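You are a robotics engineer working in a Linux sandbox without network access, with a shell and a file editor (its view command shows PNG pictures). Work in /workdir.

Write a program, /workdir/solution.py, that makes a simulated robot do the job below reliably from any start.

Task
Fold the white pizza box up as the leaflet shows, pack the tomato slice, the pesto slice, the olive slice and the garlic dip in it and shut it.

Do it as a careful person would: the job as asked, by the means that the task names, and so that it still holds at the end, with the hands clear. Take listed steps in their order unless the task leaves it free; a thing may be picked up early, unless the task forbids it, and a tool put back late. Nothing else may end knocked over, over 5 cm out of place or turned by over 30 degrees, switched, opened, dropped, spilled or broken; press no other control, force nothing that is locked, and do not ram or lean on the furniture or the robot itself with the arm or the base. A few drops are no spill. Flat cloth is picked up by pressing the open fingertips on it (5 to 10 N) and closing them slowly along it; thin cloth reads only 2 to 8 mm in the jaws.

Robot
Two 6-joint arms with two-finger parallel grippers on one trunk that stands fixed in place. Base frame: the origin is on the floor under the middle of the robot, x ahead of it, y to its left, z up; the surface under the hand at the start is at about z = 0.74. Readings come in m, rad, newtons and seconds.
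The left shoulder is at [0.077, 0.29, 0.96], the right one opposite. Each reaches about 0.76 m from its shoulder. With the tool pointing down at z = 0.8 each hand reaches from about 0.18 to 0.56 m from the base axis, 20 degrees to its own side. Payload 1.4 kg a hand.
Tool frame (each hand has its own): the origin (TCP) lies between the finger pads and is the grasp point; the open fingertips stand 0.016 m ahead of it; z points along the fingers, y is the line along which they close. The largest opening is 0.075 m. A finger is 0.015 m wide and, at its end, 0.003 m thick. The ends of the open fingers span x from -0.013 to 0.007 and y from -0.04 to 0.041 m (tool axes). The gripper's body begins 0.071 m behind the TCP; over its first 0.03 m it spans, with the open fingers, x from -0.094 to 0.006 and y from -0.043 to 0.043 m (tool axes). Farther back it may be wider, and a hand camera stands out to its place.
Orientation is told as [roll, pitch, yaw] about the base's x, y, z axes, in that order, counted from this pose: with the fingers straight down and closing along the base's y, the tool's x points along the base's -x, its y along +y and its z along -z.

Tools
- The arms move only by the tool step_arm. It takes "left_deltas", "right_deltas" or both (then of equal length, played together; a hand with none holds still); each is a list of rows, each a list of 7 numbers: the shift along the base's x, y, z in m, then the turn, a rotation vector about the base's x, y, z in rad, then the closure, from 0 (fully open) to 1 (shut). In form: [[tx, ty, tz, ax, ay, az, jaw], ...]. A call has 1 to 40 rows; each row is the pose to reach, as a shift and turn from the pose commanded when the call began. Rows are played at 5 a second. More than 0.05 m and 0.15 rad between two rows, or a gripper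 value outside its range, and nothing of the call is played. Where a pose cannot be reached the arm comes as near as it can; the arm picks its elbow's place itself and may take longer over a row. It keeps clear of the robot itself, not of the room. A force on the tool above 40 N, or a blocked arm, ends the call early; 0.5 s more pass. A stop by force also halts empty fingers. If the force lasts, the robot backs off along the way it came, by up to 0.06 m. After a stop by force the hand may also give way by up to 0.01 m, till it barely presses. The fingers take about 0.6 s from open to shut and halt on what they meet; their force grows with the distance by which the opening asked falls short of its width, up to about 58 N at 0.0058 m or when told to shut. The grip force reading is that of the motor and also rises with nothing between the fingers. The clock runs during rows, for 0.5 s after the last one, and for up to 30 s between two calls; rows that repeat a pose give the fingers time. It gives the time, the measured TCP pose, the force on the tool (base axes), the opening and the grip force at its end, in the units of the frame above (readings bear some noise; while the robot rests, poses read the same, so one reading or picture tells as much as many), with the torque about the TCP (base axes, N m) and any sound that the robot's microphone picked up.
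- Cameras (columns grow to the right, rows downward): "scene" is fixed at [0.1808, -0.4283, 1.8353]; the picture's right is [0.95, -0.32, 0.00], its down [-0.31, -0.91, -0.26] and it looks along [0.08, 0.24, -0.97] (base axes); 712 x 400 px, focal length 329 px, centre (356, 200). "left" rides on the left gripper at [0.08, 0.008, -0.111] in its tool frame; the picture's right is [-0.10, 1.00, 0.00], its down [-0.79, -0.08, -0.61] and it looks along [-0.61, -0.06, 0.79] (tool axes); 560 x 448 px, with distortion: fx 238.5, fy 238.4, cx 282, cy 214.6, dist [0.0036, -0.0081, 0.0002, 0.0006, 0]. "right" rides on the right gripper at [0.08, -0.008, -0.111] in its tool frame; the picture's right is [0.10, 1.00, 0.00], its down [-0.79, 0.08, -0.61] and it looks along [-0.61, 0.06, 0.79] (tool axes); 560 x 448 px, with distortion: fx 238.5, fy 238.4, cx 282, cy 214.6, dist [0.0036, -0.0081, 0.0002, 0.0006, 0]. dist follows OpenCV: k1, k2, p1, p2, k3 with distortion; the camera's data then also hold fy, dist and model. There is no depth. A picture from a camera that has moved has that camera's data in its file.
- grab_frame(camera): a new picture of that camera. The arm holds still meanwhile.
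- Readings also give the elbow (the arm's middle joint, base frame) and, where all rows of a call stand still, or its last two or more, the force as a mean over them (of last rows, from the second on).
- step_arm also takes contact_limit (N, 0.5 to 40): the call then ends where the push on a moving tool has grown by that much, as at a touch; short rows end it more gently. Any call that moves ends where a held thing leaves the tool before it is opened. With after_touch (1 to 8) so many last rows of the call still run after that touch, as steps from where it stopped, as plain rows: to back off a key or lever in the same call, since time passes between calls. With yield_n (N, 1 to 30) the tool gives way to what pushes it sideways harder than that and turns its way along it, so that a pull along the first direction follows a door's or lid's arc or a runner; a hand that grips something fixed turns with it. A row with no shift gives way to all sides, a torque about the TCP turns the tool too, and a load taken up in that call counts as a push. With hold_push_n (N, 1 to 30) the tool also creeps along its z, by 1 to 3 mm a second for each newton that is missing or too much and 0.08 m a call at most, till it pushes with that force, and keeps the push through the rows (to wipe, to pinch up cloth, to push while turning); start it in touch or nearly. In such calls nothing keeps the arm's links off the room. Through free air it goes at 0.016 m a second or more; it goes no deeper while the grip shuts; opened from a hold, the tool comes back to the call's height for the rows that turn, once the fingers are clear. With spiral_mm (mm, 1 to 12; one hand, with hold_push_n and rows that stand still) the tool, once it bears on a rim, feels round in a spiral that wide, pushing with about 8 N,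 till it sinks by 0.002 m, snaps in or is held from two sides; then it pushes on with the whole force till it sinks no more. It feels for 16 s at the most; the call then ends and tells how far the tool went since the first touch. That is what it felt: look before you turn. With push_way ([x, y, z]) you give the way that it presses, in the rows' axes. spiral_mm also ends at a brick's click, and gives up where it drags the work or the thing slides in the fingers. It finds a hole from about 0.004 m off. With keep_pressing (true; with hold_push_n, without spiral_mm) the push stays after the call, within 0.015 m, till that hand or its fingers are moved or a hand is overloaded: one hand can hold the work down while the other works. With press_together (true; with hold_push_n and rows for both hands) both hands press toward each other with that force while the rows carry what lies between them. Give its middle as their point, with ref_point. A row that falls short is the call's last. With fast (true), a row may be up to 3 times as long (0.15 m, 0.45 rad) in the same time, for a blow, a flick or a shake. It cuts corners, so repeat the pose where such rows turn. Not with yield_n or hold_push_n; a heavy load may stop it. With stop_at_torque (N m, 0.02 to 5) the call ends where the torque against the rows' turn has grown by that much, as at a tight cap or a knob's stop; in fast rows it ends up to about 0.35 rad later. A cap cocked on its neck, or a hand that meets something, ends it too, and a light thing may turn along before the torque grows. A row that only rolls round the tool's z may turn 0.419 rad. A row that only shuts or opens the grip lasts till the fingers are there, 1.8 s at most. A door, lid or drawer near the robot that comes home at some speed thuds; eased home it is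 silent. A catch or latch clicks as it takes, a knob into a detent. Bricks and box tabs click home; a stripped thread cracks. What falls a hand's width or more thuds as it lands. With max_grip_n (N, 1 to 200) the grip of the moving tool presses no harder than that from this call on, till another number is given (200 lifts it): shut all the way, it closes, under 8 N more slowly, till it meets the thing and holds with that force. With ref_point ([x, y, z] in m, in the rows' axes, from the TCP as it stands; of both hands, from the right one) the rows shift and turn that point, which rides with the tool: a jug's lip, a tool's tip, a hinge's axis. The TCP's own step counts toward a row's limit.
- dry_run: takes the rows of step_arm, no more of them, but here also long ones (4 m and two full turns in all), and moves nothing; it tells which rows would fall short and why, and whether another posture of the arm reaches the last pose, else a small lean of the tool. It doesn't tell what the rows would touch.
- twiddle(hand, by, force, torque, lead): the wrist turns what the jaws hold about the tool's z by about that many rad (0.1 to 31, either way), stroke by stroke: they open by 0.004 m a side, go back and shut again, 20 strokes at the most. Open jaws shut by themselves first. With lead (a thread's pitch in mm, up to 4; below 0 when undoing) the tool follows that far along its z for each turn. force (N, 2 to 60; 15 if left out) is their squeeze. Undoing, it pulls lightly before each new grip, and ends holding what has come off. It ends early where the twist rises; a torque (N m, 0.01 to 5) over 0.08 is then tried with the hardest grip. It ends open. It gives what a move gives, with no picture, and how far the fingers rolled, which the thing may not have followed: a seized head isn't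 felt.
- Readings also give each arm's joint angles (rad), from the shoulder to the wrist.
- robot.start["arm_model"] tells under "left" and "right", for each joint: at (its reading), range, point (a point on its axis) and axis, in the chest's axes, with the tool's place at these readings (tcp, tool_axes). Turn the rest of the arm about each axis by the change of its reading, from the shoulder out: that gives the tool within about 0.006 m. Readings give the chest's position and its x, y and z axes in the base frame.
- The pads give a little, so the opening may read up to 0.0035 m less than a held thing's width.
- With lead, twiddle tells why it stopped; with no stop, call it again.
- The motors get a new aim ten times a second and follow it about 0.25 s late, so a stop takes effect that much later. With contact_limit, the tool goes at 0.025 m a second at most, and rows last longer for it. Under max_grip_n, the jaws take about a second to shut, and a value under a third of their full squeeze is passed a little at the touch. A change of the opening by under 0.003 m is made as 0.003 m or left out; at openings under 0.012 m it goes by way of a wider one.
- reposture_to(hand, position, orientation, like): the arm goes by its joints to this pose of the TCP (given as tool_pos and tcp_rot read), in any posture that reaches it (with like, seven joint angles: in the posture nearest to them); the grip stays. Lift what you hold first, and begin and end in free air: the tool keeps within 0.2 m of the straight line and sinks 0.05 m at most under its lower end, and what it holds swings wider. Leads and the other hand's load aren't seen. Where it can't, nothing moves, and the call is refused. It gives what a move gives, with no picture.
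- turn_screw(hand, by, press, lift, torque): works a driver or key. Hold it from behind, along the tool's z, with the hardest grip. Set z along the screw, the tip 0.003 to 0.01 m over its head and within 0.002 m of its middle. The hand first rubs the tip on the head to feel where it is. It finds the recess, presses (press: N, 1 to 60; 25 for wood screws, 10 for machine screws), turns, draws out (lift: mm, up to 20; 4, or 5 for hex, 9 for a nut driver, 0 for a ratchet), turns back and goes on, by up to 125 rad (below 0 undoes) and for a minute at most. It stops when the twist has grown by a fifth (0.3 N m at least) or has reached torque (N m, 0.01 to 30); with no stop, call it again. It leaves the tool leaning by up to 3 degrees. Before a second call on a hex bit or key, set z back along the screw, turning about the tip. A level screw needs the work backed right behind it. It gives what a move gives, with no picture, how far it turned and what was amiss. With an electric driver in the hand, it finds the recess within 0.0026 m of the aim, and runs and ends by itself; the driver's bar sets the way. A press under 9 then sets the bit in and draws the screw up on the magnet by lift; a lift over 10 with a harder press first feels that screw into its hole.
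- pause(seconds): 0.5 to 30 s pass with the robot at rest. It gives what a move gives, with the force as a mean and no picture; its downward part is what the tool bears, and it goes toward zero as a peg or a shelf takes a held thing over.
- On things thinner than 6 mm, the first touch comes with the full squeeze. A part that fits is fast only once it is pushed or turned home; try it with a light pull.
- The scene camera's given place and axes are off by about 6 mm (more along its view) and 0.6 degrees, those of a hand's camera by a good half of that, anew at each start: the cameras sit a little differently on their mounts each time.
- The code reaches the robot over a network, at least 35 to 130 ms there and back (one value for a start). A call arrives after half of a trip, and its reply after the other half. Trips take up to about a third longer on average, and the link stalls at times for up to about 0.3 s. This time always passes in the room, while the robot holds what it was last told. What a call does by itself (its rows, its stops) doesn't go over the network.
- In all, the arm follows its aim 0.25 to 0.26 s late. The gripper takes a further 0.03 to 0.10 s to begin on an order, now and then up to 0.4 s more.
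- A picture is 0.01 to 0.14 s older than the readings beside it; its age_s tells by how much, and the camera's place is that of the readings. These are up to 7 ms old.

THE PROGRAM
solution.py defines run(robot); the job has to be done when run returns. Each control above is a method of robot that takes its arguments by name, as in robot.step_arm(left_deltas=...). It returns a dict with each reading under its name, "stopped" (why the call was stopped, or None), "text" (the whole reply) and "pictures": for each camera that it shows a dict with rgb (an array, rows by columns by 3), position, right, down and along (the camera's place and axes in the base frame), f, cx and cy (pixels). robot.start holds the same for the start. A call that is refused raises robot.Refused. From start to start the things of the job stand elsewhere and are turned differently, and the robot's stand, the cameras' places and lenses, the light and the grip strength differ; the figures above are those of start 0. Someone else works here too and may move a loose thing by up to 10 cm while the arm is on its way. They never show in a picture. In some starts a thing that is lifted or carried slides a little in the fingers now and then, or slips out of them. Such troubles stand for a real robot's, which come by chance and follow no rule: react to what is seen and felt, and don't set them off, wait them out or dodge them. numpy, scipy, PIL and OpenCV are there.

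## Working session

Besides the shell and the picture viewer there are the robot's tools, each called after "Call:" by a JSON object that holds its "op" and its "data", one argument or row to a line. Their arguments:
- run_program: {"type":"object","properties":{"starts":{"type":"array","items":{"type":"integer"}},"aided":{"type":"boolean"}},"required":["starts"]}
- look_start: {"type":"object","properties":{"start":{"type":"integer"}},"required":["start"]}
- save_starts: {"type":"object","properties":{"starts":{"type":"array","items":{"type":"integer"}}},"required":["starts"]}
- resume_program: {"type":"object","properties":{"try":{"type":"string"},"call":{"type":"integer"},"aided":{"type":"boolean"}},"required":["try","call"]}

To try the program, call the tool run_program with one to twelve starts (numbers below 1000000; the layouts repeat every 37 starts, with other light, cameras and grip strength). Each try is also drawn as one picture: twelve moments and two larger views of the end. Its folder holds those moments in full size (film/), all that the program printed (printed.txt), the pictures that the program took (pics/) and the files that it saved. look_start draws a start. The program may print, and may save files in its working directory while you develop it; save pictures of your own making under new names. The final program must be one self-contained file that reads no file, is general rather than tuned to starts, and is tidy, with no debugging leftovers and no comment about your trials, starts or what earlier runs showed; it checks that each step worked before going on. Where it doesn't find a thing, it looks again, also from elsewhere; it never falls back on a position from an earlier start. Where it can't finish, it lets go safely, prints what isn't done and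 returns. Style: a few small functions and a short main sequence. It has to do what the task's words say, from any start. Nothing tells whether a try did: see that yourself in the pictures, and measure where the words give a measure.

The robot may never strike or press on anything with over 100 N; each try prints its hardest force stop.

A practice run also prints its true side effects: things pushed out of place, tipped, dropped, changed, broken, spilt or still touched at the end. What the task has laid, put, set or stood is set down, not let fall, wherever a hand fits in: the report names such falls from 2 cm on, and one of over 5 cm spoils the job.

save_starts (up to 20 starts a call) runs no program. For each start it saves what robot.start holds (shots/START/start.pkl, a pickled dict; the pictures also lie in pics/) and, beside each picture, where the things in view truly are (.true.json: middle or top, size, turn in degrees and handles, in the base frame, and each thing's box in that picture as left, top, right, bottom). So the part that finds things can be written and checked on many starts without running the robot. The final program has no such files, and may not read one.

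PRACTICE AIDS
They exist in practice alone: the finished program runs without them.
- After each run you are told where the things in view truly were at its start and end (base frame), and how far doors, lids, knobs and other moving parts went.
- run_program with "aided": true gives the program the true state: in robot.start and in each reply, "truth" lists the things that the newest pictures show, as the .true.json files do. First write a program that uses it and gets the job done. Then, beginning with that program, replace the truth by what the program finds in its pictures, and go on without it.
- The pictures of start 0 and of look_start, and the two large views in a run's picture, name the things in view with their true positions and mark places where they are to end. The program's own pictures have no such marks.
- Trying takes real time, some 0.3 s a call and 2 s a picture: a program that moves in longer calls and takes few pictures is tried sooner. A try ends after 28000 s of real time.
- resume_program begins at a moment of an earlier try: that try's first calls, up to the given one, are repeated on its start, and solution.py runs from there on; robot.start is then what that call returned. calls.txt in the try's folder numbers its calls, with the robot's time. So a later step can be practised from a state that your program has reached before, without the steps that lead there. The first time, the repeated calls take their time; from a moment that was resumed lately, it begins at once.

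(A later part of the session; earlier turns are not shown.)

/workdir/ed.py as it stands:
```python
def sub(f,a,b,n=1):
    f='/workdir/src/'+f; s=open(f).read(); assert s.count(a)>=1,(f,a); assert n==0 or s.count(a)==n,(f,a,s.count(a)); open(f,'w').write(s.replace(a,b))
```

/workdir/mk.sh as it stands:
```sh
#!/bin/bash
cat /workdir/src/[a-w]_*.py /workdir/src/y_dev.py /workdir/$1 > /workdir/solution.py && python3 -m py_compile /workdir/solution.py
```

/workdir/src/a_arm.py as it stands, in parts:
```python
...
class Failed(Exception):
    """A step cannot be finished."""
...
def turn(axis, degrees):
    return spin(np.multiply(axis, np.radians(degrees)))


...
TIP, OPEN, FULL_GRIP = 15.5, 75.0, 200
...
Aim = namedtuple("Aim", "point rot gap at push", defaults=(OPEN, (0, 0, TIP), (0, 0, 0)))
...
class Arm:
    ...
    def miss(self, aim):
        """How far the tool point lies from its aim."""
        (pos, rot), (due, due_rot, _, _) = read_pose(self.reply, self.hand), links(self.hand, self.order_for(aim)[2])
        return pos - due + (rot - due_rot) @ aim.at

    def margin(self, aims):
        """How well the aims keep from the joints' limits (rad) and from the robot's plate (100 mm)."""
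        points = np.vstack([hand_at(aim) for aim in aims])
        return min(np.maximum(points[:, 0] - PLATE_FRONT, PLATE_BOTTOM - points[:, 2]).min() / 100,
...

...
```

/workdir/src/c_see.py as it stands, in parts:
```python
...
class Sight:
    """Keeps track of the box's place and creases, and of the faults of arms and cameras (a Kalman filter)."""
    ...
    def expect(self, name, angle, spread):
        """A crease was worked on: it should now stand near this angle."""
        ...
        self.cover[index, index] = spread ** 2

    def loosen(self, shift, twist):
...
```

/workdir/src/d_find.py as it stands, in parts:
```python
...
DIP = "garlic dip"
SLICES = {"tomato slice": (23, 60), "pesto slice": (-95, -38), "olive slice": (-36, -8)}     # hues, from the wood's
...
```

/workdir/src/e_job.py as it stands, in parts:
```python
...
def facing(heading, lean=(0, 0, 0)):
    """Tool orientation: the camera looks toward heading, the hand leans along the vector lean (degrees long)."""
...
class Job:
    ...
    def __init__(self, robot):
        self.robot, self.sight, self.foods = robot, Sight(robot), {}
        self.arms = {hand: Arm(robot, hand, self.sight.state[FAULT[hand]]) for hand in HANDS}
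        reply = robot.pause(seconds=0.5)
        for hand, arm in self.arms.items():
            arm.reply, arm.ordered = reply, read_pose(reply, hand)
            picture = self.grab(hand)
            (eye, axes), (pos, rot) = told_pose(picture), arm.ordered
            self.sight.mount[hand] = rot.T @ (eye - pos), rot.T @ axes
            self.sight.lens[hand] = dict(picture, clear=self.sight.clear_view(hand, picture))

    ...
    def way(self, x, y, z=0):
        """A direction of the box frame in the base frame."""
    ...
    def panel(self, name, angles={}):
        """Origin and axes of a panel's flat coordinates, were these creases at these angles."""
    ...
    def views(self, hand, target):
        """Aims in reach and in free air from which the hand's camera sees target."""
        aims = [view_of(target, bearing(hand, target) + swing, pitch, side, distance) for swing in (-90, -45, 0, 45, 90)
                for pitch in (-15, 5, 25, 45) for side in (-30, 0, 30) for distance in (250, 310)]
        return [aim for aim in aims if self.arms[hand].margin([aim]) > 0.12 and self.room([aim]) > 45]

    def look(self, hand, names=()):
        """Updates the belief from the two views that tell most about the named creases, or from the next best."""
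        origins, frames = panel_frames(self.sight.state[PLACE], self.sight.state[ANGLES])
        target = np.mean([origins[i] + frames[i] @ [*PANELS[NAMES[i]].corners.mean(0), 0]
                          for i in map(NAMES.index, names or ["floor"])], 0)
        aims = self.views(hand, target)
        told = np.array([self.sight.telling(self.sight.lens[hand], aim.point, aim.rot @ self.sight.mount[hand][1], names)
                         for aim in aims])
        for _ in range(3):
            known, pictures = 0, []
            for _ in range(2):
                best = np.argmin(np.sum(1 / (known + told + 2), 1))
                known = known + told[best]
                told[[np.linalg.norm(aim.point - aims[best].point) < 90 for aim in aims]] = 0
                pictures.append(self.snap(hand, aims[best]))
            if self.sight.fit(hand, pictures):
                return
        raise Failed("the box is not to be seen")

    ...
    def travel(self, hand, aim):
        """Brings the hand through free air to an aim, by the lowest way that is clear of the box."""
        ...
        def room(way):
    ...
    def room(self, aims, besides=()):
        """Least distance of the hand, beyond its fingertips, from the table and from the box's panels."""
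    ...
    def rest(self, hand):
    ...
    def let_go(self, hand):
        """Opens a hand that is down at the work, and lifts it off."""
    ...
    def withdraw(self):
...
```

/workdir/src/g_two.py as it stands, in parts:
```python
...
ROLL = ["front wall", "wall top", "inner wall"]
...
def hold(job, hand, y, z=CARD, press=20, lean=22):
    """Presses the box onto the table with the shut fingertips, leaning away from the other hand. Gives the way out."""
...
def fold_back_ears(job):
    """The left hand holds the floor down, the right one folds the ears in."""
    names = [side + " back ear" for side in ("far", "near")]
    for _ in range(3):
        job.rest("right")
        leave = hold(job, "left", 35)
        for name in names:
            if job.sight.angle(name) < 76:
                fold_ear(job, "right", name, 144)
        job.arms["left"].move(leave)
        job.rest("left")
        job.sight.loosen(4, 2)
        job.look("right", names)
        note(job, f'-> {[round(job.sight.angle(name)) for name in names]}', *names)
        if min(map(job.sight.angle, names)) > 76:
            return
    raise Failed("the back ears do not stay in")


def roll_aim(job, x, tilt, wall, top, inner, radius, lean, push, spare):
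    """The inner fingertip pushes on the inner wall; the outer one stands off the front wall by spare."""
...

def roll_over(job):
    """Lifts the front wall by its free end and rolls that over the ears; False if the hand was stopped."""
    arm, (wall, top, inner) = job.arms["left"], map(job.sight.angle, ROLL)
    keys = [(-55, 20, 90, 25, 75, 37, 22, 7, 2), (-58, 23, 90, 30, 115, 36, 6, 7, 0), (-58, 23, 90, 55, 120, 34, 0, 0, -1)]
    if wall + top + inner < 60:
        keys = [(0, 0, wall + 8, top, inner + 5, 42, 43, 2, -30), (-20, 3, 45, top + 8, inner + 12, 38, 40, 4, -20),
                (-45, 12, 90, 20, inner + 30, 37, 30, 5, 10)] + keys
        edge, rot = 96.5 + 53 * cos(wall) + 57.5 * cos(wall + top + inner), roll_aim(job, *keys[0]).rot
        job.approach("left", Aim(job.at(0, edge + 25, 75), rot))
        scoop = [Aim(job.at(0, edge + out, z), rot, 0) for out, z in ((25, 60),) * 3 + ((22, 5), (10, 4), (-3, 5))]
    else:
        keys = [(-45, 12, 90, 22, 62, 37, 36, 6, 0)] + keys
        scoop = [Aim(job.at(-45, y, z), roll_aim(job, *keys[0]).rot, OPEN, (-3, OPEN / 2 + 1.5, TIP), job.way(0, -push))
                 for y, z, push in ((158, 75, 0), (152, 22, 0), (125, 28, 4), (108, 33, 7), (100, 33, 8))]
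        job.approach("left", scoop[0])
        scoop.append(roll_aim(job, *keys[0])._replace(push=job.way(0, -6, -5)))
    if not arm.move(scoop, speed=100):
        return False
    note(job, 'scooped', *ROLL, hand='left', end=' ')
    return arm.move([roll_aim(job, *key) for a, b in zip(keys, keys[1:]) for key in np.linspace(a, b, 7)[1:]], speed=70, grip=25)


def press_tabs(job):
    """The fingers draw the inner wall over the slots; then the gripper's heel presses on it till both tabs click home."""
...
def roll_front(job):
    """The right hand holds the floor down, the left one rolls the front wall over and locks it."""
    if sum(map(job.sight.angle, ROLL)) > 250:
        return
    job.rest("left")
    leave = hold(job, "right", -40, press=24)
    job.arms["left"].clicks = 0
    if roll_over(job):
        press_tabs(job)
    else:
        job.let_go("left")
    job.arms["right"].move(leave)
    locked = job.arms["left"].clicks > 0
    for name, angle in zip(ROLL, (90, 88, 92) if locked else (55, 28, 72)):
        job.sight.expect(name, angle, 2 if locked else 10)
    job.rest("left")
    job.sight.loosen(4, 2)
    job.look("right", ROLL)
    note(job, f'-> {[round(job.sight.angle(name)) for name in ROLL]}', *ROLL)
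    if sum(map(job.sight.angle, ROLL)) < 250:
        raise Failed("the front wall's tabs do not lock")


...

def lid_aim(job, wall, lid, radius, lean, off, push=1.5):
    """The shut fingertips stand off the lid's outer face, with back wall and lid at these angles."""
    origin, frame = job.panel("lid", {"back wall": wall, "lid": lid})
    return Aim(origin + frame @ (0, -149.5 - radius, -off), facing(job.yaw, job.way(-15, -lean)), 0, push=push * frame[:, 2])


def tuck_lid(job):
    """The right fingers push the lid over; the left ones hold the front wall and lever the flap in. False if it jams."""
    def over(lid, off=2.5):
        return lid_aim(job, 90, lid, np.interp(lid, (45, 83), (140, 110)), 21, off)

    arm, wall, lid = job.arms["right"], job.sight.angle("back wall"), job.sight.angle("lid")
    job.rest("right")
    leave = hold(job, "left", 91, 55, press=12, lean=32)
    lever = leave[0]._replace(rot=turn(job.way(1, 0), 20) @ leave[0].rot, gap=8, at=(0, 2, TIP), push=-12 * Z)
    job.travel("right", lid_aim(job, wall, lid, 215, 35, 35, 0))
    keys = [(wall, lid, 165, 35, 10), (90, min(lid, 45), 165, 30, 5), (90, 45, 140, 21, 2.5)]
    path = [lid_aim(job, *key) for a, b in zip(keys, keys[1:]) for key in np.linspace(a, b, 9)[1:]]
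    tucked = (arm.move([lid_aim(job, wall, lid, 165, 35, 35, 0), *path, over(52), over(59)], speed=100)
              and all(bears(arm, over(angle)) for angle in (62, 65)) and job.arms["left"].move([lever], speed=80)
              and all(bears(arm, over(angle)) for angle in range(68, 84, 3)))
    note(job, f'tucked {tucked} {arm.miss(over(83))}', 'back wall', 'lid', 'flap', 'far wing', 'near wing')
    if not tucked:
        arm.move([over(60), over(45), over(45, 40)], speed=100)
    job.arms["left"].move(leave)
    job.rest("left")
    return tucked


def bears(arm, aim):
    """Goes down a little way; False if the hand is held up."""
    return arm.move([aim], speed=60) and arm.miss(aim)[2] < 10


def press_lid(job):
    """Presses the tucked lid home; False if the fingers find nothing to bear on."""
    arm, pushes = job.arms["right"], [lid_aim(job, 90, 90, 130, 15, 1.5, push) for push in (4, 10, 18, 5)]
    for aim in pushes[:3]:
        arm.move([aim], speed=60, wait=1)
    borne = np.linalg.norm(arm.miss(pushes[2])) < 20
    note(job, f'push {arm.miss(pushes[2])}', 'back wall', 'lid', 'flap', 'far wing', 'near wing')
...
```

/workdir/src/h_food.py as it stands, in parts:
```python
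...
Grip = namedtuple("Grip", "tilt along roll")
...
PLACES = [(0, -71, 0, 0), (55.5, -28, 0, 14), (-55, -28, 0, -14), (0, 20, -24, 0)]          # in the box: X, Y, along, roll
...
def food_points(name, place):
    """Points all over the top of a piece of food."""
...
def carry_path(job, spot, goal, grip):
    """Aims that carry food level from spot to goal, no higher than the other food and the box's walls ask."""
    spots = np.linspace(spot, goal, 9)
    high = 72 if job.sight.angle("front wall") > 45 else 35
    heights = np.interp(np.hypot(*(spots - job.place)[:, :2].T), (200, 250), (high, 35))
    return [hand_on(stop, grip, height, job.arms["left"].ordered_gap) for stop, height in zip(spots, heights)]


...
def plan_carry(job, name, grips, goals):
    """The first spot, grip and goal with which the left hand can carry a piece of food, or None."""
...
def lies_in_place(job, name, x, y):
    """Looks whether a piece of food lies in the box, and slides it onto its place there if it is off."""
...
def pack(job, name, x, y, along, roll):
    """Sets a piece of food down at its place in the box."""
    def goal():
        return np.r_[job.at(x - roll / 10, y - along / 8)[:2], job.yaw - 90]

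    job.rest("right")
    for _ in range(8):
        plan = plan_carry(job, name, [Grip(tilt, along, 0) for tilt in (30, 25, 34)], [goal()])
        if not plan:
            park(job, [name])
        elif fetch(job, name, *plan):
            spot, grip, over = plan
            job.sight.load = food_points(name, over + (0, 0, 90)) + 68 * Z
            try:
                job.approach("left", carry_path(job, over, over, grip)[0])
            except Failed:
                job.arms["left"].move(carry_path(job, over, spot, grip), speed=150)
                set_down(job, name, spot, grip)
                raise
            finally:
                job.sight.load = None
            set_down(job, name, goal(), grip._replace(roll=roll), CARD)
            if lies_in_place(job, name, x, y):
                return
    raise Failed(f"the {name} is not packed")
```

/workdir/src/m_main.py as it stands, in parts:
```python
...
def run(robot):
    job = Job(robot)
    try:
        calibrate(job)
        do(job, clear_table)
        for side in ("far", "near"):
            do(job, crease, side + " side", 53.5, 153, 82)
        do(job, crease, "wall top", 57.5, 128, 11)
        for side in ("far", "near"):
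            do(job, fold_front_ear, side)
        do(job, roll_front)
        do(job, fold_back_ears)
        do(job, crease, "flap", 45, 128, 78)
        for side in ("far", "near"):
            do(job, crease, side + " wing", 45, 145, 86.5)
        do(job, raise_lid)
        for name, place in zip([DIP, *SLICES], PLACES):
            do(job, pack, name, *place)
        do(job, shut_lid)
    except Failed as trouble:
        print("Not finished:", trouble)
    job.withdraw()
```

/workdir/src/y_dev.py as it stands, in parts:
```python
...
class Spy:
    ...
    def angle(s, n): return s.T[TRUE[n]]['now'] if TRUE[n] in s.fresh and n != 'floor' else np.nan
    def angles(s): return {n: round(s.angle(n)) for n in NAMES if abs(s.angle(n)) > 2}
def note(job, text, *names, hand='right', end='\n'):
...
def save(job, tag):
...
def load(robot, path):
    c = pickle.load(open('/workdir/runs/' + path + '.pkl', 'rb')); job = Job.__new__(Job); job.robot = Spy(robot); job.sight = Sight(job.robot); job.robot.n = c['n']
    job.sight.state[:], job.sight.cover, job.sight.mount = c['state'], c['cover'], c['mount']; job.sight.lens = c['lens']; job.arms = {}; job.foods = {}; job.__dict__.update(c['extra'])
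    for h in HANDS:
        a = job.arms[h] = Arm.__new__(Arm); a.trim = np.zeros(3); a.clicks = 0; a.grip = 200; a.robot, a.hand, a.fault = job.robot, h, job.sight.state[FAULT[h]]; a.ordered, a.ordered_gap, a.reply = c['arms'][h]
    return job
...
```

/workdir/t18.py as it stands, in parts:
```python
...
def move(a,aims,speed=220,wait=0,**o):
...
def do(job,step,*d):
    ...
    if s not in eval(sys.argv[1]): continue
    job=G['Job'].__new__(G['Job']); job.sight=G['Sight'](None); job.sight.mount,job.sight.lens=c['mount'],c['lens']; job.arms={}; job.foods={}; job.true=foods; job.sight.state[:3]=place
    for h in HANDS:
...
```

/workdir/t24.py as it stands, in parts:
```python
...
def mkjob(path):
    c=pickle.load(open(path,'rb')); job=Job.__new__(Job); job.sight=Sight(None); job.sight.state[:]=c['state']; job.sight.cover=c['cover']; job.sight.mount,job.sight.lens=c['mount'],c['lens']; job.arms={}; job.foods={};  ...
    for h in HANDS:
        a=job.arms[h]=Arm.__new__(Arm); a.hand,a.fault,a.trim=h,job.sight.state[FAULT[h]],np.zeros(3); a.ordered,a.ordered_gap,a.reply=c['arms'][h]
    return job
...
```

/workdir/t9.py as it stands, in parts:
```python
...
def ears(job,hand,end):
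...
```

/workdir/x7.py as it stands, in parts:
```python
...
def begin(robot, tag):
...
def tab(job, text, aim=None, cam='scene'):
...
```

```bash
cd /workdir; sed -n '/== packgarlic/,/== packolives/p' runs/081_start49/printed.txt | sed -E 's/\{see[^}]*\} //g' | cut -c1-400; ls runs/081_start49/pics/*_left.png | tail -22 | tr '\n' ' '; sed -n '518,575p' runs/081_start49/calls.txt | grep grab | tr '\n' ';'
```

```text
== packgarlic call 482 t 1246
tom 0.28 moved [-2.2 -4.6] err [-4.2  2.4] tom 0.29 moved [ 0.4 -0.6] err [-3.8  1.8] (30, 0, 0) gap 42.8/3.4
down 42.8/3.8   in box 0.28 pull [-5.9 -4.5] true [ 60 -21  12   1   0]
  in box 0.28 pull [-3.3 -2.3] true [ 58 -23  12   1   0]
== packtomato call 502 t 1301
pes 0.29 moved [ 2.  -3.4] err [-3.6  2.3] pes 0.30 moved [ 0.5 -1.7] err [-3.1  0.7] (30, 0, 0) gap 41.8/4.6
   seek left 30/84 -> 29/83 [-0.1  0.3 -1.6]
down 41.8/5.5   in box 0.30 pull [ 0.2 -3.6] true [-55 -23  12   0   0]
== packpestos call 518 t 1339
oli 0.29 moved [-0.3 -3.1] err [-2.3  0.9] oli 0.16 moved [46.7 43.9] err [-7.6 -0.2] oli 0.29 moved [27.9 22.2] err [-2.6  0.9] oli 0.30 moved [0.1 1.4] err [-2.5  2.3] oli 0.29 moved [-0.  -0.5] err [-2.5  1.8] (30, -24, 0) gap 43.2/3.4
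   seek left 14/202 -> 23/60 [  -8.  -122.9    1.8]
down 43.2/3.1 MISHAP the box has been moved | g73/0 F0,1,1 box380,-215,2 
   seek right 48/491 -> 169/380 [  -7.6 -125.1    1. ]
shifted [389.2 -90.    2.3] | g73/0 F-3,0,0 box393,-95,1 
oli 0.29 moved [-0.3  2.5] err [-2.9  3.4] oli 0.29 moved [ 0.2 -1. ] err [-2.7  2.5] (30, -24, 0) gap 41.8/4.8
down 41.8/5.7   in box 0.03 pull [-5.   5.9] true [-1 17 22  3 25]
  in box 0.09 pull [2.5 2.6] true [-5 19 18  3 21]
== packolives call 575 t 1480
runs/081_start49/pics/542_left.png runs/081_start49/pics/548_left.png runs/081_start49/pics/554_left.png runs/081_start49/pics/558_left.png runs/081_start49/pics/561_left.png runs/081_start49/pics/563_left.png runs/081_start49/pics/568_left.png runs/081_start49/pics/575_left.png runs/081_start49/pics/578_left.png runs/081_start49/pics/580_left.png runs/081_start49/pics/582_left.png runs/081_start49/pics/584_left.png runs/081_start49/pics/586_left.png runs/081_start49/pics/591_left.png runs/081_start49/pics/615_left.png runs/081_start49/pics/617_left.png runs/081_start49/pics/622_left.png runs/081_start49/pics/628_left.png runs/081_start49/pics/633_left.png runs/081_start49/pics/637_left.png runs/081_start49/pics/662_left.png runs/081_start49/pics/688_left.png 518 1339.1 s grab_frame;521 1349.4 s grab_frame;523 1350.6 s grab_frame;525 1352.1 s grab_frame;527 1353.3 s grab_frame;529 1354.5 s grab_frame;534 1366.0 s grab_frame;543 1394.0 s grab_frame;545 1400.2 s grab_frame;547 1408.6 s grab_frame;552 1423.0 s grab_frame;554 1426.4 s grab_frame;557 1436.6 s grab_frame;559 1437.8 s grab_frame;564 1449.4 s grab_frame;570 1461.0 s grab_frame;575 1480.0 s grab_frame;
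```

```bash
cd /workdir; ls runs/081_start49/pics/*.png | awk -F/ '{print $4}' | awk -F_ '$1>=500 && $1<=600' | tr '\n' ' '; python3 - <<'EOF'
import pickle,glob,numpy as np,cv2
ims=[]
for n in (518,547,552,554,564,570,575):
    try: d=pickle.load(open('runs/081_start49/fit_%03d.pkl'%n,'rb'))
    except Exception as e: print(n,'none'); continue
    im=d[1][0]['rgb'][...,::-1].copy(); cv2.putText(im,str(n),(10,30),0,1,(0,0,255),2); ims.append(im); print(n,d[0],d[4])
while len(ims)%3: ims.append(ims[0]*0)
cv2.imwrite('v/m.png',np.vstack([np.hstack(ims[i:i+3]) for i in range(0,len(ims),3)]))
EOF
```

```text
501_right.png 503_right.png 506_left.png 511_right.png 519_right.png 521_right.png 524_left.png 526_left.png 531_left.png 537_left.png 540_left.png 542_left.png 548_left.png 554_left.png 558_left.png 561_left.png 563_left.png 568_left.png 575_left.png 578_left.png 580_left.png 582_left.png 584_left.png 586_left.png 591_left.png 600_right.png 518 left [388. -93.   1.]
547 right [ 380. -215.    2.]
552 none
554 right [393. -95.   1.]
564 left [393. -95.   1.]
570 left [393. -95.   1.]
575 left [393. -95.   1.]
```

View /workdir/v/m.png

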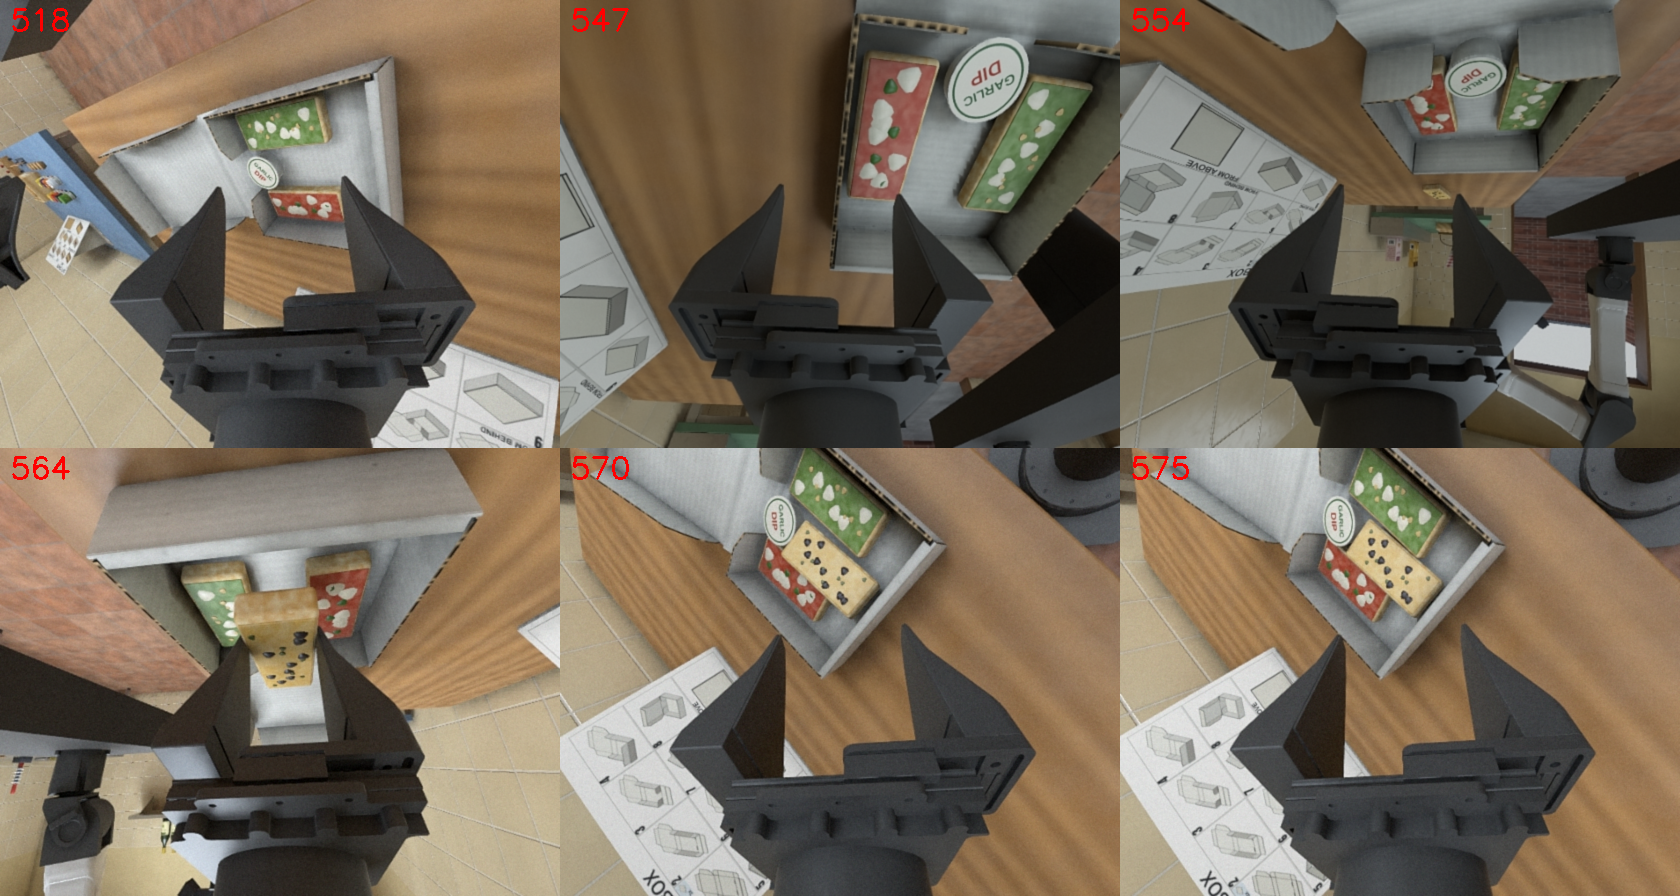

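```bash
cd /workdir; python3 - <<'EOF'
import pickle,glob,numpy as np,cv2
ims=[]
for n in (531,537,540,542,548,554):
    im=cv2.imread('runs/081_start49/pics/%d_left.png'%n); cv2.putText(im,'pic %d'%n,(10,30),0,1,(0,0,255),2); ims.append(im)
d=pickle.load(open('runs/081_start49/fit_534.pkl','rb')); im=d[1][0]['rgb'][...,::-1].copy(); cv2.putText(im,'fit534',(10,30),0,1,(0,0,255),2); ims.append(im)
for s in (47,43):
    f=sorted(glob.glob('runs/081_start%d/fit_*.pkl'%s)); n={47:609,43:575}[s]
    f=[x for x in f if int(x[-7:-4])<n][-1]; d=pickle.load(open(f,'rb')); im=d[1][0]['rgb'][...,::-1].copy(); cv2.putText(im,f[5:],(10,30),0,.7,(0,0,255),2); ims.append(im)
while len(ims)%3: ims.append(ims[0]*0)
cv2.imwrite('v/m.png',np.vstack([np.hstack(ims[i:i+3]) for i in range(0,len(ims),3)]))
EOF
```

```text
(no output)
```

View /workdir/v/m.png

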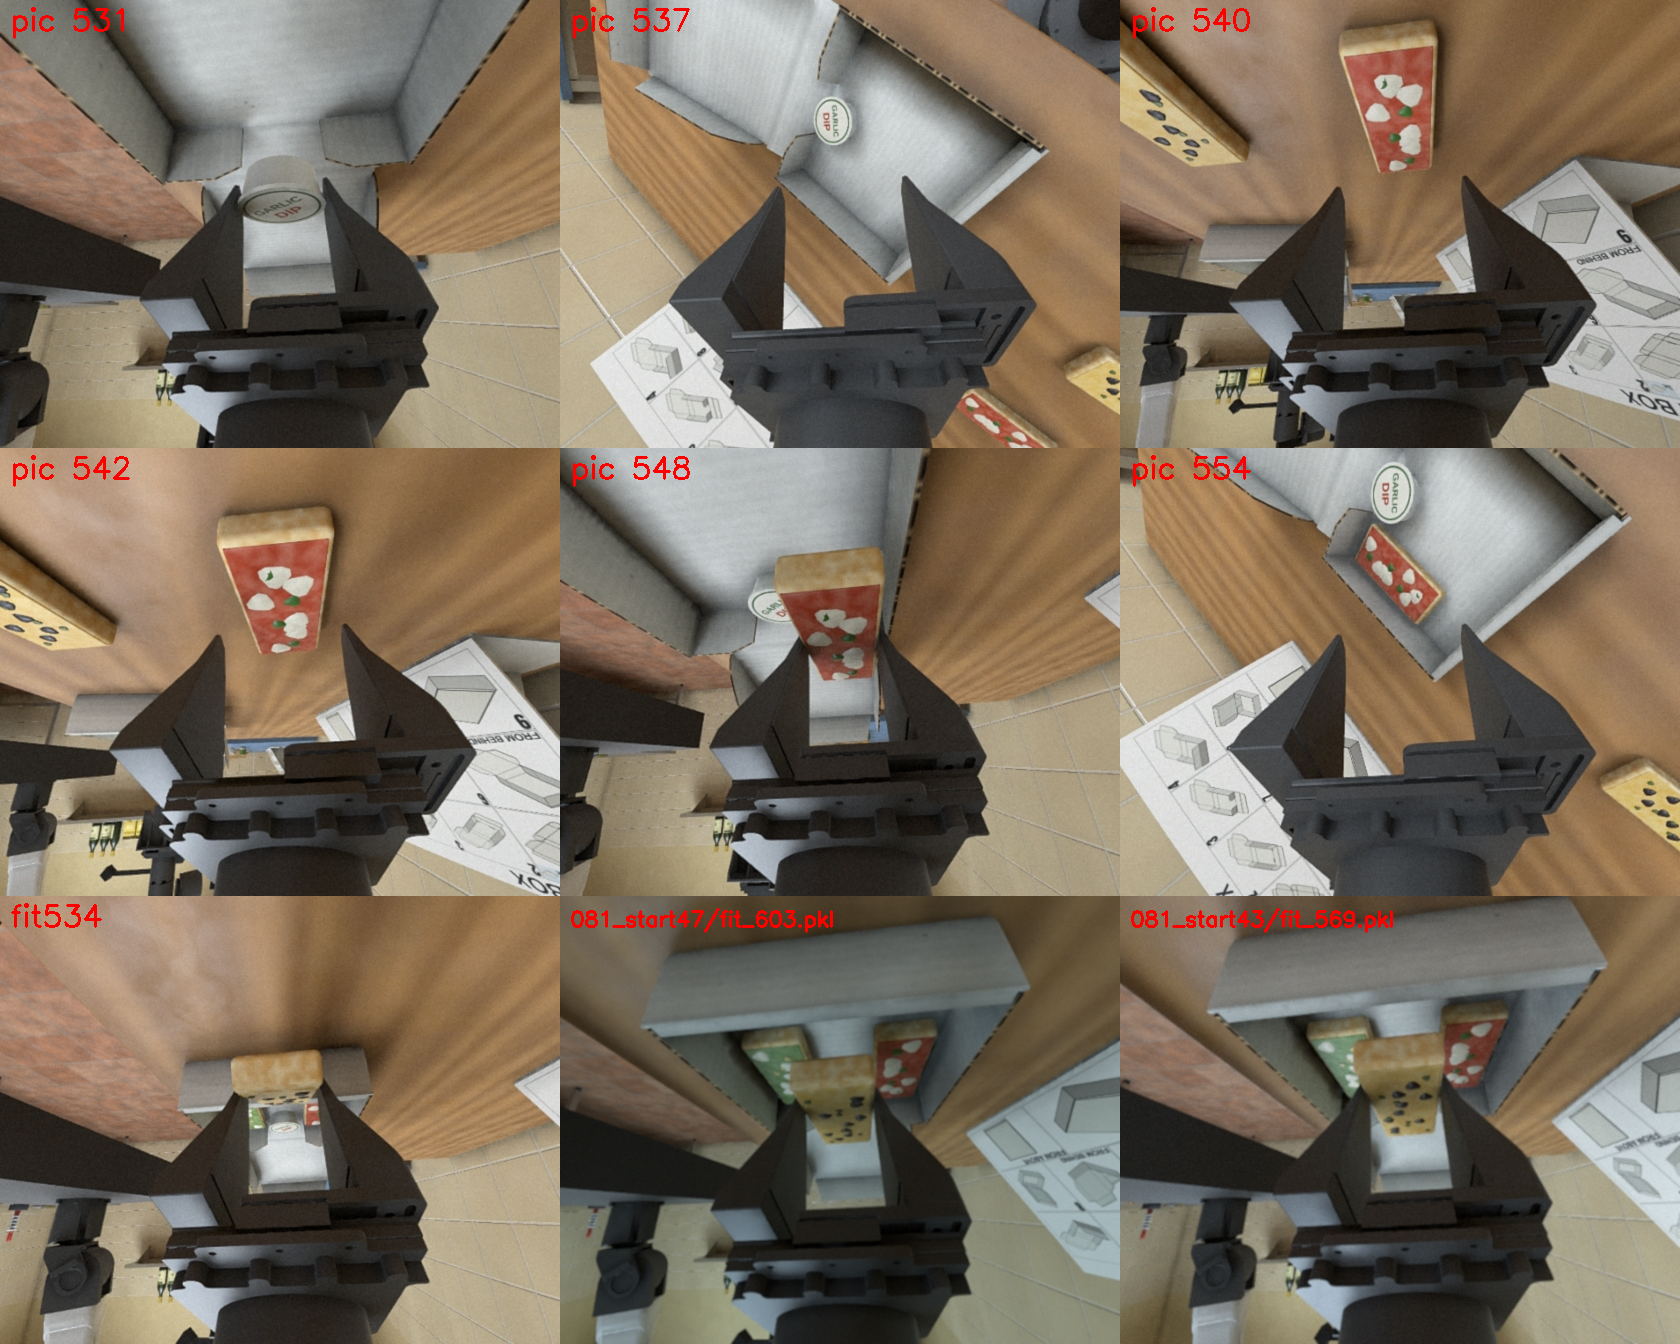

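```bash
cd /workdir; cat > e1.py <<'EOF'
from ed import sub
s=open('src/g_two.py').read()
i=s.index('def lid_aim'); 
s=s[:i]+'''def lid_aim(job, wall, lid, radius, lean, off, push=1.5):
    """The shut fingertips stand off the lid's outer face, with back wall and lid at these angles."""
    origin, frame = job.panel("lid", {"back wall": wall, "lid": lid})
    return Aim(origin + frame @ (0, -149.5 - radius, -off), facing(job.yaw, job.way(-15, -lean)), 0, push=push * frame[:, 2])


def swing_path(job):
    """Aims that bring the right fingers behind the lid and push it over till it is half shut."""
    wall, lid = job.sight.angle("back wall"), job.sight.angle("lid")
    radius = 165 if lid < 20 else 125
    keys = [(wall, lid, radius, 35, 10), (90, min(lid, 45), radius, 30, 5), (90, 45, min(radius, 140), 21, 2.5)]
    return [lid_aim(job, wall, lid, out, 35, 35, 0) for out in (215, radius)] + [
        lid_aim(job, *key) for a, b in zip(keys, keys[1:]) for key in np.linspace(a, b, 9)[1:]]


def lower_lid(job, angles):
    """Pushes the lid down through these angles, a little at a time; False if it is held up."""
    arm, aims = job.arms["right"], [lid_aim(job, 90, lid, 175 - 0.8 * lid, 21, 2.5) for lid in angles]
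    return all(arm.move([aim], speed=80) and arm.miss(aim)[2] < 10 for aim in aims)


def tuck_flap(job, held, pause, gap):
    """While the lid pauses, the left fingers on the front wall rise and spread to lever the flap in; False if it jams."""
    lever = held._replace(rot=turn(job.way(1, 0), 20) @ held.rot, gap=gap, at=(0, (gap - held.gap) / 2, TIP), push=-12 * Z)
    tucked = (lower_lid(job, range(53, pause + 1, 3)) and job.arms["left"].move([lever], speed=80)
              and lower_lid(job, range(pause + 3, 84, 3)))
    note(job, f'tucked {tucked} {job.arms["right"].miss(lid_aim(job, 90, 83, 108.6, 21, 2.5))}', 'back wall', 'lid', 'flap', 'far wing', 'near wing')
    if not tucked:
        lower_lid(job, [45])
    job.arms["left"].move([held], speed=80)
    return tucked


def press_lid(job):
    """Presses the tucked lid home; False if the fingers find nothing to bear on."""
    arm, pushes = job.arms["right"], [lid_aim(job, 90, 90, 130, 15, 1.5, push) for push in (4, 10, 18, 5)]
    borne = all(arm.move([aim], speed=60, wait=1) and -10 < arm.miss(aim)[2] < 20 for aim in pushes[:3])
    note(job, f'push {arm.miss(pushes[2])}', 'back wall', 'lid', 'flap', 'far wing', 'near wing')
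    arm.move(pushes[3:], speed=60, wait=8 * borne)
    arm.move([lid_aim(job, 90, 90, 130, 15, off, 0) for off in (1.5, 40)], speed=40, wait=3)
    return borne


def shut_lid(job):
    """The left hand holds the front wall and guides the flap in, the right one brings the lid over and presses it home."""
    arm = job.arms["right"]
    job.rest("right")
    leave, swing = hold(job, "left", 90, 55, press=12, lean=32), swing_path(job)
    job.travel("right", swing[0])
    tucked = arm.move(swing[1:], speed=100) and any(tuck_flap(job, leave[0], *way) for way in ((65, 10), (59, 16), (53, 22)))
    if not tucked:
        arm.move(swing[::-1], speed=100)
    job.arms["left"].move(leave)
    job.rest("left")
    shut = tucked and press_lid(job)
    for name in ("back wall", "lid"):
        job.sight.expect(name, 90 if shut else 47, 8)
    job.sight.loosen(8, 2)
    job.look("right", ["back wall", "lid"])
    note(job, f"-> {job.sight.angle('back wall'):.0f} {job.sight.angle('lid'):.0f}", 'back wall', 'lid', 'flap', 'far wing', 'near wing')
    if not shut or job.sight.angle("back wall") + job.sight.angle("lid") <= 174:
        raise Failed("the lid does not stay shut")
'''
open('src/g_two.py','w').write(s)
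sub('g_two.py','''    if roll_over(job):
        press_tabs(job)
    else:
        job.let_go("left")
''','''    try:
        roll_over(job)
        press_tabs(job)
    except Failed:
        job.let_go("left")
''')
sub('g_two.py','''and rolls that over the ears; False if the hand was stopped."""''','''and rolls that over the ears."""''')
sub('g_two.py','''    if not arm.move(scoop, speed=100):
        return False
    note(job, 'scooped', *ROLL, hand='left', end=' ')
    return arm.move([roll_aim(job, *key) for a, b in zip(keys, keys[1:]) for key in np.linspace(a, b, 7)[1:]], speed=70, grip=25)
''','''    rolling = [roll_aim(job, *key) for a, b in zip(keys, keys[1:]) for key in np.linspace(a, b, 7)[1:]]
    if not (arm.move(scoop, speed=100) and arm.move(rolling, speed=70, grip=25)):
        raise Failed("the left hand is held up")
''')
sub('e_job.py','''        aims = self.views(hand, target)
        told''','''        aims = self.views(hand, target)
        told''')
sub('e_job.py','''        return [aim for aim in aims if self.arms[hand].margin([aim]) > 0.12 and self.room([aim]) > 45]
''','''        aims = [aim for aim in aims if self.arms[hand].margin([aim]) > 0.12 and self.room([aim]) > 45]
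        if not aims:
            raise Failed(f"the {hand} hand gets no view of {np.round(target)}")
        return aims
''')
sub('h_food.py','''    high = 72 if job.sight.angle("front wall") > 45 else 35
    heights = np.interp(np.hypot(*(spots - job.place)[:, :2].T), (200, 250), (high, 35))
''','''    high = 72 + abs(grip.along) if job.sight.angle("front wall") > 45 else 35       # held off its middle, a slice may droop
    heights = np.interp(np.hypot(*(spots - job.place)[:, :2].T), (200, 250), (high, 35))
''')
sub('h_food.py','''            job.sight.load = food_points(name, over + (0, 0, 90)) + 68 * Z
''','''            job.sight.load = food_points(name, over + (0, 0, 90)) + (68 + abs(along)) * Z
''')
sub('h_food.py','''    job.rest("right")
    for _ in range(8):
        plan = plan_carry(job, name, [Grip(tilt, along''','''    for _ in range(8):
        plan = plan_carry(job, name, [Grip(tilt, along''')
open('src/h_food.py','a').write('''

def pack_all(job):
    """Packs the pieces one after another; those that were packed before a mishap are looked at anew."""
    job.rest("right")
    for name, place in zip([DIP, *SLICES], PLACES):
        if name not in job.packed or not lies_in_place(job, name, *place[:2]):
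            pack(job, name, *place)
            job.packed.add(name)
            save(job, 'pack' + name[:6])
''')
sub('m_main.py','''        for name, place in zip([DIP, *SLICES], PLACES):
            do(job, pack, name, *place)
''','''        do(job, pack_all)
''')
sub('e_job.py','self.robot, self.sight, self.foods = robot, Sight(robot), {}','self.robot, self.sight, self.foods, self.packed = robot, Sight(robot), {}, set()')
EOF
python3 e1.py; sed -i 's/job.foods = {}; job.__dict__/job.foods = {}; job.packed = set(); job.__dict__/' src/y_dev.py; sed -i 's/job.foods={}; job.__dict__/job.foods={}; job.packed=set(); job.__dict__/' t24.py; sed -i 's/job.foods={}; job.true/job.foods={}; job.packed=set(); job.true/' t18.py; cat src/f_fold.py | sed -n 95,160p; cat final.py; cat smoke.py
```

```text
                job.sight.expect(other_name, -8 if name == seen else 3, 3.9)
        job.sight.loosen(10, 3)
        job.look("right", [seen])
        note(job, f'-> {job.sight.angle(seen):.0f}', seen)
    raise Failed(f"the {name} does not stay up")


def take_wall(job, name, spots, tilts=range(-30, 31, 10), later=lambda grasp: []):
    """Shuts the right hand on an upright panel, leaning so as not to bend it inward. Gives the grasp."""
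    arm = job.arms["right"]
    grasp = best_pinch(job, name, lambda aim: [aim(20, 0, 40, 75), aim(20, 0, 40, 20)], spots, tilts, later)
    job.approach("right", pinch_aims(name, grasp, job.place)(37, 0, OPEN, 70))
    aim = pinch_aims(name, grasp, job.place)
    arm.move([aim(20, 0, 36, 60), aim(20, 0, 36, 15), aim(2, -2.5, 0, 15)], speed=120, wait=1.6, grip=50)
    if not 0.3 < arm.gap < 8:
        let_wall_go(job, name, grasp)
        raise Failed(f"the fingers missed the {name}")
    return grasp


def let_wall_go(job, name, grasp):
    aim = pinch_aims(name, grasp, job.place)
    job.arms["right"].move([aim(17, 0, 30, 15)] * 3 + [aim(17, 0, 30, 70)], speed=120)


def shift(job, goal):
    """Takes the box by its far side and slides it to goal, turning it early on the way."""
    for _ in range(4):
        if np.hypot(*(goal - job.place)[:2]) < 12 and abs(goal[2] - job.yaw) < 3.5:
            return
        grasp = take_wall(job, "far side", (-30, 0, 30),
                          later=lambda grasp: [pinch_aims("far side", grasp, goal)(20, 0, 40, height) for height in (20, 75)])
        places = job.place + (goal - job.place) * np.minimum(np.outer(np.linspace(0, 1, 7), (1, 1, 2)), 1)
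        job.arms["right"].move([pinch_aims("far side", grasp, place)(2, -2.5, 0, 15.5) for place in places], speed=80, wait=0.4)
        job.sight.state[PLACE] = goal
        let_wall_go(job, "far side", grasp)
        job.sight.loosen(6, 3)
        job.look("right", ["far side"])
        note(job, f'shifted {job.place}')
    raise Failed("the box does not come to its place")


def drag(job):
    """Slides the blank under two fingertips to where the right hand reaches round both its sides."""
    arm = job.arms["right"]
    for _ in range(5):
        step = np.r_[np.clip(job.place[:2], (392, -370), (402, -160)) - job.place[:2], 0]
        if abs(step[0]) < 24 and abs(step[1]) < 45:
            return
        spot = job.at(0, 0, CARD)

        def aim(rot, share, height, press=0):
            return Aim(spot + share * step + height * Z, rot, push=press * (0.55 * (share > 0) * unit(step) - Z))

        rot = reachable(job, "right", spot, [facing(bearing("right", spot))], lambda rot: [aim(rot, 0, 70), aim(rot, 0, 0, 14)])
        job.approach("right", aim(rot, 0, 70))
        level = land(arm, lambda height, press: aim(rot, 0, height, press), 14)
        arm.move([aim(rot, share, level, 14) for share in np.linspace(0.1, 1, 6)], speed=60, wait=0.2)
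        arm.move([aim(rot, 1, 2), aim(rot, 1, 20)], speed=60)
        job.sight.state[PLACE] += step
        job.sight.loosen(15, 4)
        job.look("right")
        note(job, f'drag {step} level {level:.1f} {job.place}')
    raise Failed("the blank does not slide")
import glob,re,py_compile
src=''.join(open(f).read() for f in sorted(glob.glob('/workdir/src/[a-w]_*.py')))
src=''.join(l for l in src.splitlines(True) if not re.match(r'\s*(note|save)\(',l) and not l.rstrip().endswith('# dev'))
src=src.replace('except Failed as mishap:','except Failed:')
open('/workdir/solution.py','w').write(src); py_compile.compile('/workdir/solution.py',doraise=True)
print(len(src.splitlines()),'lines; longest',max(map(len,src.splitlines())))
import runpy,pickle
class Stop(BaseException): pass
class R:
    Refused=KeyError; start=pickle.load(open('/workdir/shots/0/start.pkl','rb'))
    def pause(s,**k): raise Stop
try: runpy.run_path('/workdir/solution.py')['run'](R())
except Stop: print('smoke ok')
```

```bash
cd /workdir; python3 - <<'EOF'
from ed import sub
sub('g_two.py','and -10 < arm.miss(aim)[2] < 20 for aim','and np.linalg.norm(arm.miss(aim)) < 16 for aim')
EOF
cat xr.py > x7.py; cat >> x7.py <<'EOF'
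_tuck, _lower, N = tuck_flap, lower_lid, [0]
def tuck_flap(job, held, pause, gap):
    N[0] += 1; print('\nTRY', N[0], end=' ')
    if N[0] in (1, 4):
        ok = lower_lid(job, range(53, 78, 3)); tab(job, 'nolever %s' % ok, lid_aim(job, 90, 77, 113, 21, 2.5), None); lower_lid(job, [45]); tab(job, 'back', None, None); return False
    if N[0] in (2, 3):
        globals()['lower_lid'] = lambda job, angles: _lower(job, [a for a in angles if a < 75]) and max(angles) < 75
    try: return _tuck(job, held, pause, gap)
    finally: globals()['lower_lid'] = _lower
def run(robot):
    job = begin(robot, '081_start*/ck_packolives')
    do(job, shut_lid); job.withdraw(); tab(job, 'end')
    print('=' * 2600)
EOF
./mk.sh x7.py; python3 t18.py "range(0,20,4)" 2>&1 | tail -22
```

```text
0 shut_lid 19s; 4 shut_lid 17s; 8 shut_lid 17s; 12 shut_lid 17s; 16 shut_lid 17s; 
fold_front_earfar apart 30 fold_ear<fold_front_ear:1136 box [381. -85.   4.] tip [56. 64. 35.] q [-39.  47.  87.  25. -24.  46.]
fold_front_earnear apart 10 fold_ear<fold_front_ear:1136 box [386. -87.   3.] tip [-56.  64.  35.] q [-49.  33. 112.  13. -22.  37.]
roll_front ml 5 press_tabs<roll_front:1220 box [389. -94.  -0.] tip [55. 93. 70.] q [-38.  71.  44.  85. -16. -35.]
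fold_back_ears apart 25 fold_ear<fold_back_ears:1138 box [391. -94.   1.] tip [ 57. -65.  36.] q [ 13.  40. 100.  35.  30. -78.]
pack_all plate -1 carry<fetch:1451 box [384. -93.   2.] tip [-35. 193.  79.] q [-40.  14. 127.  16.   5. -15.]
pack_all ml 7 carry<fetch:1451 box [384. -93.   2.] tip [-32. 237.  50.] q [-35.  15. 134.   9.   8. -22.]
shut_lid apart 14 <genexpr><lower_lid:1303 box [380. -93.  -1.] tip [-0. 11. 70.] q [ 26.  25. 119.  15.  12.  27.]
```

Call:
{"op": "resume_program", "data": {
  "try": "081_start49",
  "call": 575,
  "aided": true
}}

```text
start 49: the program crashed; ended at 1616 s after 65 calls; force stops 0; side effects: order slice3 broken; slice box lid is still touched; picture: runs/084_start49/film.png
truly, at the start (base frame, m): white pizza box middle [0.491, -0.165, 0.741], turned 173.0 degrees; tomato slice middle [0.349, 0.11, 0.749], turned 122.0 degrees; white pizza box inside top [0.491, -0.167, 0.743], turned 173.0 degrees; pesto slice middle [0.313, 0.307, 0.749], turned 21.0 degrees; olive slice middle [0.508, 0.21, 0.749], turned 3.0 degrees; garlic dip middle [0.507, 0.345, 0.751], turned 65.0 degrees; white pizza box right side middle [0.374, -0.152, 0.741], turned to 0.0 degrees (shut 90.0, open 0.0); white pizza box right front ear middle [0.388, -0.03, 0.741], turned to -0.0 degrees (shut 90.0, open 0.0); white pizza box right back ear middle [0.36, -0.274, 0.741], turned to 0.0 degrees (shut 90.0, open 0.0); white pizza box front wall middle [0.506, -0.043, 0.741], turned to -0.0 degrees (shut 90.0, open 0.0); white pizza box wall top middle [0.509, -0.013, 0.741], turned to -0.0 degrees (shut 90.0, open 0.0); white pizza box inner wall middle [0.512, 0.016, 0.741], turned to -0.0 degrees (shut 90.0, open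 0.0); white pizza box back wall middle [0.477, -0.288, 0.741], turned to -0.0 degrees (shut 90.0, open 0.0); white pizza box right lid wing middle [0.356, -0.396, 0.741], turned to 0.0 degrees (shut 90.0, open 0.0); white pizza box left side middle [0.609, -0.179, 0.741], turned to 0.0 degrees (shut 90.0, open 0.0); white pizza box left front ear middle [0.623, -0.057, 0.741], turned to -0.0 degrees (shut 90.0, open 0.0)
truly, at the end (base frame, m): white pizza box middle [0.409, 0.11, 0.741], turned 178.0 degrees; tomato slice middle [0.468, 0.126, 0.751], turned 4.0 degrees; white pizza box inside top [0.408, 0.108, 0.743], turned 178.0 degrees; pesto slice middle [0.345, 0.135, 0.752], turned -3.0 degrees; olive slice middle [0.405, 0.126, 0.749], turned -1.0 degrees; garlic dip middle [0.404, 0.034, 0.754], turned 32.0 degrees; white pizza box lid middle [0.404, -0.016, 0.858], turned to 71.4 degrees (shut 90.0, open 0.0); white pizza box lid flap middle [0.405, 0.024, 0.947], turned to 79.8 degrees (shut 90.0, open 0.0); white pizza box right lid wing middle [0.317, 0.009, 0.857], turned to 87.7 degrees (shut 90.0, open 0.0); white pizza box left lid wing middle [0.492, 0.002, 0.857], turned to 88.1 degrees (shut 90.0, open 0.0); white pizza box right back ear middle [0.342, 0.022, 0.769], turned to 96.1 degrees (shut 90.0, open 0.0); white pizza box back wall middle [0.404, -0.01, 0.755], turned to 29.6 degrees (shut 90.0, open 0.0); white pizza box left back ear middle [0.468, 0.017, 0.769], turned to 96.5 degrees (shut 90.0, open 0.0); white pizza box right front ear middle [0.349, 0.205, 0.769], turned to 89.6 degrees (shut 90.0, open 0.0); white pizza box wall top middle [0.412, 0.203, 0.795], turned to 81.1 degrees (shut 90.0, open 0.0); white pizza box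 right side middle [0.317, 0.113, 0.768], turned to 88.7 degrees (shut 90.0, open 0.0)
truly, parts that move: white pizza box right side turns from 90 (shut) to 0 (open) degrees: 0 at the start, 0 to 88.9 on the way, 88.7 at the end; white pizza box right front ear turns from 90 (shut) to 0 (open) degrees: -0 at the start, -0 to 90.7 on the way, 89.6 at the end; white pizza box right back ear turns from 90 (shut) to 0 (open) degrees: 0 at the start, 0 to 164.5 on the way, 96.1 at the end; white pizza box front wall turns from 90 (shut) to 0 (open) degrees: -0 at the start, -0 to 90.3 on the way, 89.5 at the end; white pizza box wall top turns from 90 (shut) to 0 (open) degrees: -0 at the start, -0 to 82.8 on the way, 81.1 at the end; white pizza box inner wall turns from 90 (shut) to 0 (open) degrees: -0 at the start, -0 to 98 on the way, 98 at the end; white pizza box back wall turns from 90 (shut) to 0 (open) degrees: -0 at the start, -0.1 to 83 on the way, 29.6 at the end; white pizza box right lid wing turns from 90 (shut) to 0 (open) degrees: 0 at the start, 0 to 103.8 on the way, 87.7 at the end
hold 2.7 [-0.1 -1.1  1.1] 
TRY 1 nolever False: nan 68 79 Ynan znan b-95,0 m13 F27 | back: nan 54 80 Ynan znan b-95,0  F0 | 
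TRY 2 tucked False [-0.4  8.9 25.5] | nan 76 104 88 88 g0/42 F-2,-4,12 box393,-95,1 

TRY 3 tucked False [-0.2  6.8 25.6] | nan 75 96 88 88 g0/42 F-1,-6,18 box394,-94,1 
   seek right 52/204 -> 111/292 [-3.1 55.2  0.6]
-> 32 29 | 32 31 80 88 88 g75/0 F1,-1,0 box397,-38,2 
MISHAP the lid does not stay shut | g75/0 F1,-1,0 box397,-38,2 
   seek right 6/450 -> 20/318 [  25.4 -118.    -0.5]
{see 629 r 6/450 [  20.4 -100.6    6.9] lid 86-57 far wing 102-13 far back ear 144-53 near wing 102-15 near back ear 142-53}    seek right 19/326 -> 30/311 [-6.1  1.6 -7. ]
{see 634 r 19/326 [  21.4 -101.6    6.9] lid 79-50}    seek right 10/319 -> 25/348 [19.5 -8.1 -1.5]
{see 640 r 10/319 [ -22.6 -144.6    4.9] lid 71-42} Traceback (most recent call last):
  File "solution.py", line 1621, in do
    step(job, *details)
    ~~~~^^^^^^^^^^^^^^^
  File "solution.py", line 1346, in shut_lid
    raise Failed("the lid does not stay shut")
<run_path>.Failed: the lid does not stay shut

During handling of the above exception, another exception occurred:

Traceback (most recent call last):
  File "solution.py", line 1737, in run
    do(job, shut_lid); job.withdraw(); tab(job, 'end')
    ~~^^^^^^^^^^^^^^^
  File "solution.py", line 1630, in do
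    job.look("right")
    ~~~~~~~~^^^^^^^^^
  File "solution.py", line 819, in look
    raise Failed("the box is not to be seen")
<run_path>.Failed: the box is not to be seen
```

```bash
cd /workdir; grep -v '^====' runs/084_start49/printed.txt | cut -c1-400
```

```text
hold 2.7 [-0.1 -1.1  1.1] 
TRY 1 nolever False: nan 68 79 Ynan znan b-95,0 m13 F27 | back: nan 54 80 Ynan znan b-95,0  F0 | 
TRY 2 tucked False [-0.4  8.9 25.5] | nan 76 104 88 88 g0/42 F-2,-4,12 box393,-95,1 

TRY 3 tucked False [-0.2  6.8 25.6] | nan 75 96 88 88 g0/42 F-1,-6,18 box394,-94,1 
   seek right 52/204 -> 111/292 [-3.1 55.2  0.6]
-> 32 29 | 32 31 80 88 88 g75/0 F1,-1,0 box397,-38,2 
MISHAP the lid does not stay shut | g75/0 F1,-1,0 box397,-38,2 
   seek right 6/450 -> 20/318 [  25.4 -118.    -0.5]
{see 629 r 6/450 [  20.4 -100.6    6.9] lid 86-57 far wing 102-13 far back ear 144-53 near wing 102-15 near back ear 142-53}    seek right 19/326 -> 30/311 [-6.1  1.6 -7. ]
{see 634 r 19/326 [  21.4 -101.6    6.9] lid 79-50}    seek right 10/319 -> 25/348 [19.5 -8.1 -1.5]
{see 640 r 10/319 [ -22.6 -144.6    4.9] lid 71-42} Traceback (most recent call last):
  File "solution.py", line 1621, in do
    step(job, *details)
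    ~~~~^^^^^^^^^^^^^^^
  File "solution.py", line 1346, in shut_lid
    raise Failed("the lid does not stay shut")
<run_path>.Failed: the lid does not stay shut

During handling of the above exception, another exception occurred:

Traceback (most recent call last):
  File "solution.py", line 1737, in run
    do(job, shut_lid); job.withdraw(); tab(job, 'end')
    ~~^^^^^^^^^^^^^^^
  File "solution.py", line 1630, in do
    job.look("right")
    ~~~~~~~~^^^^^^^^^
  File "solution.py", line 819, in look
    raise Failed("the box is not to be seen")
<run_path>.Failed: the box is not to be seen
```

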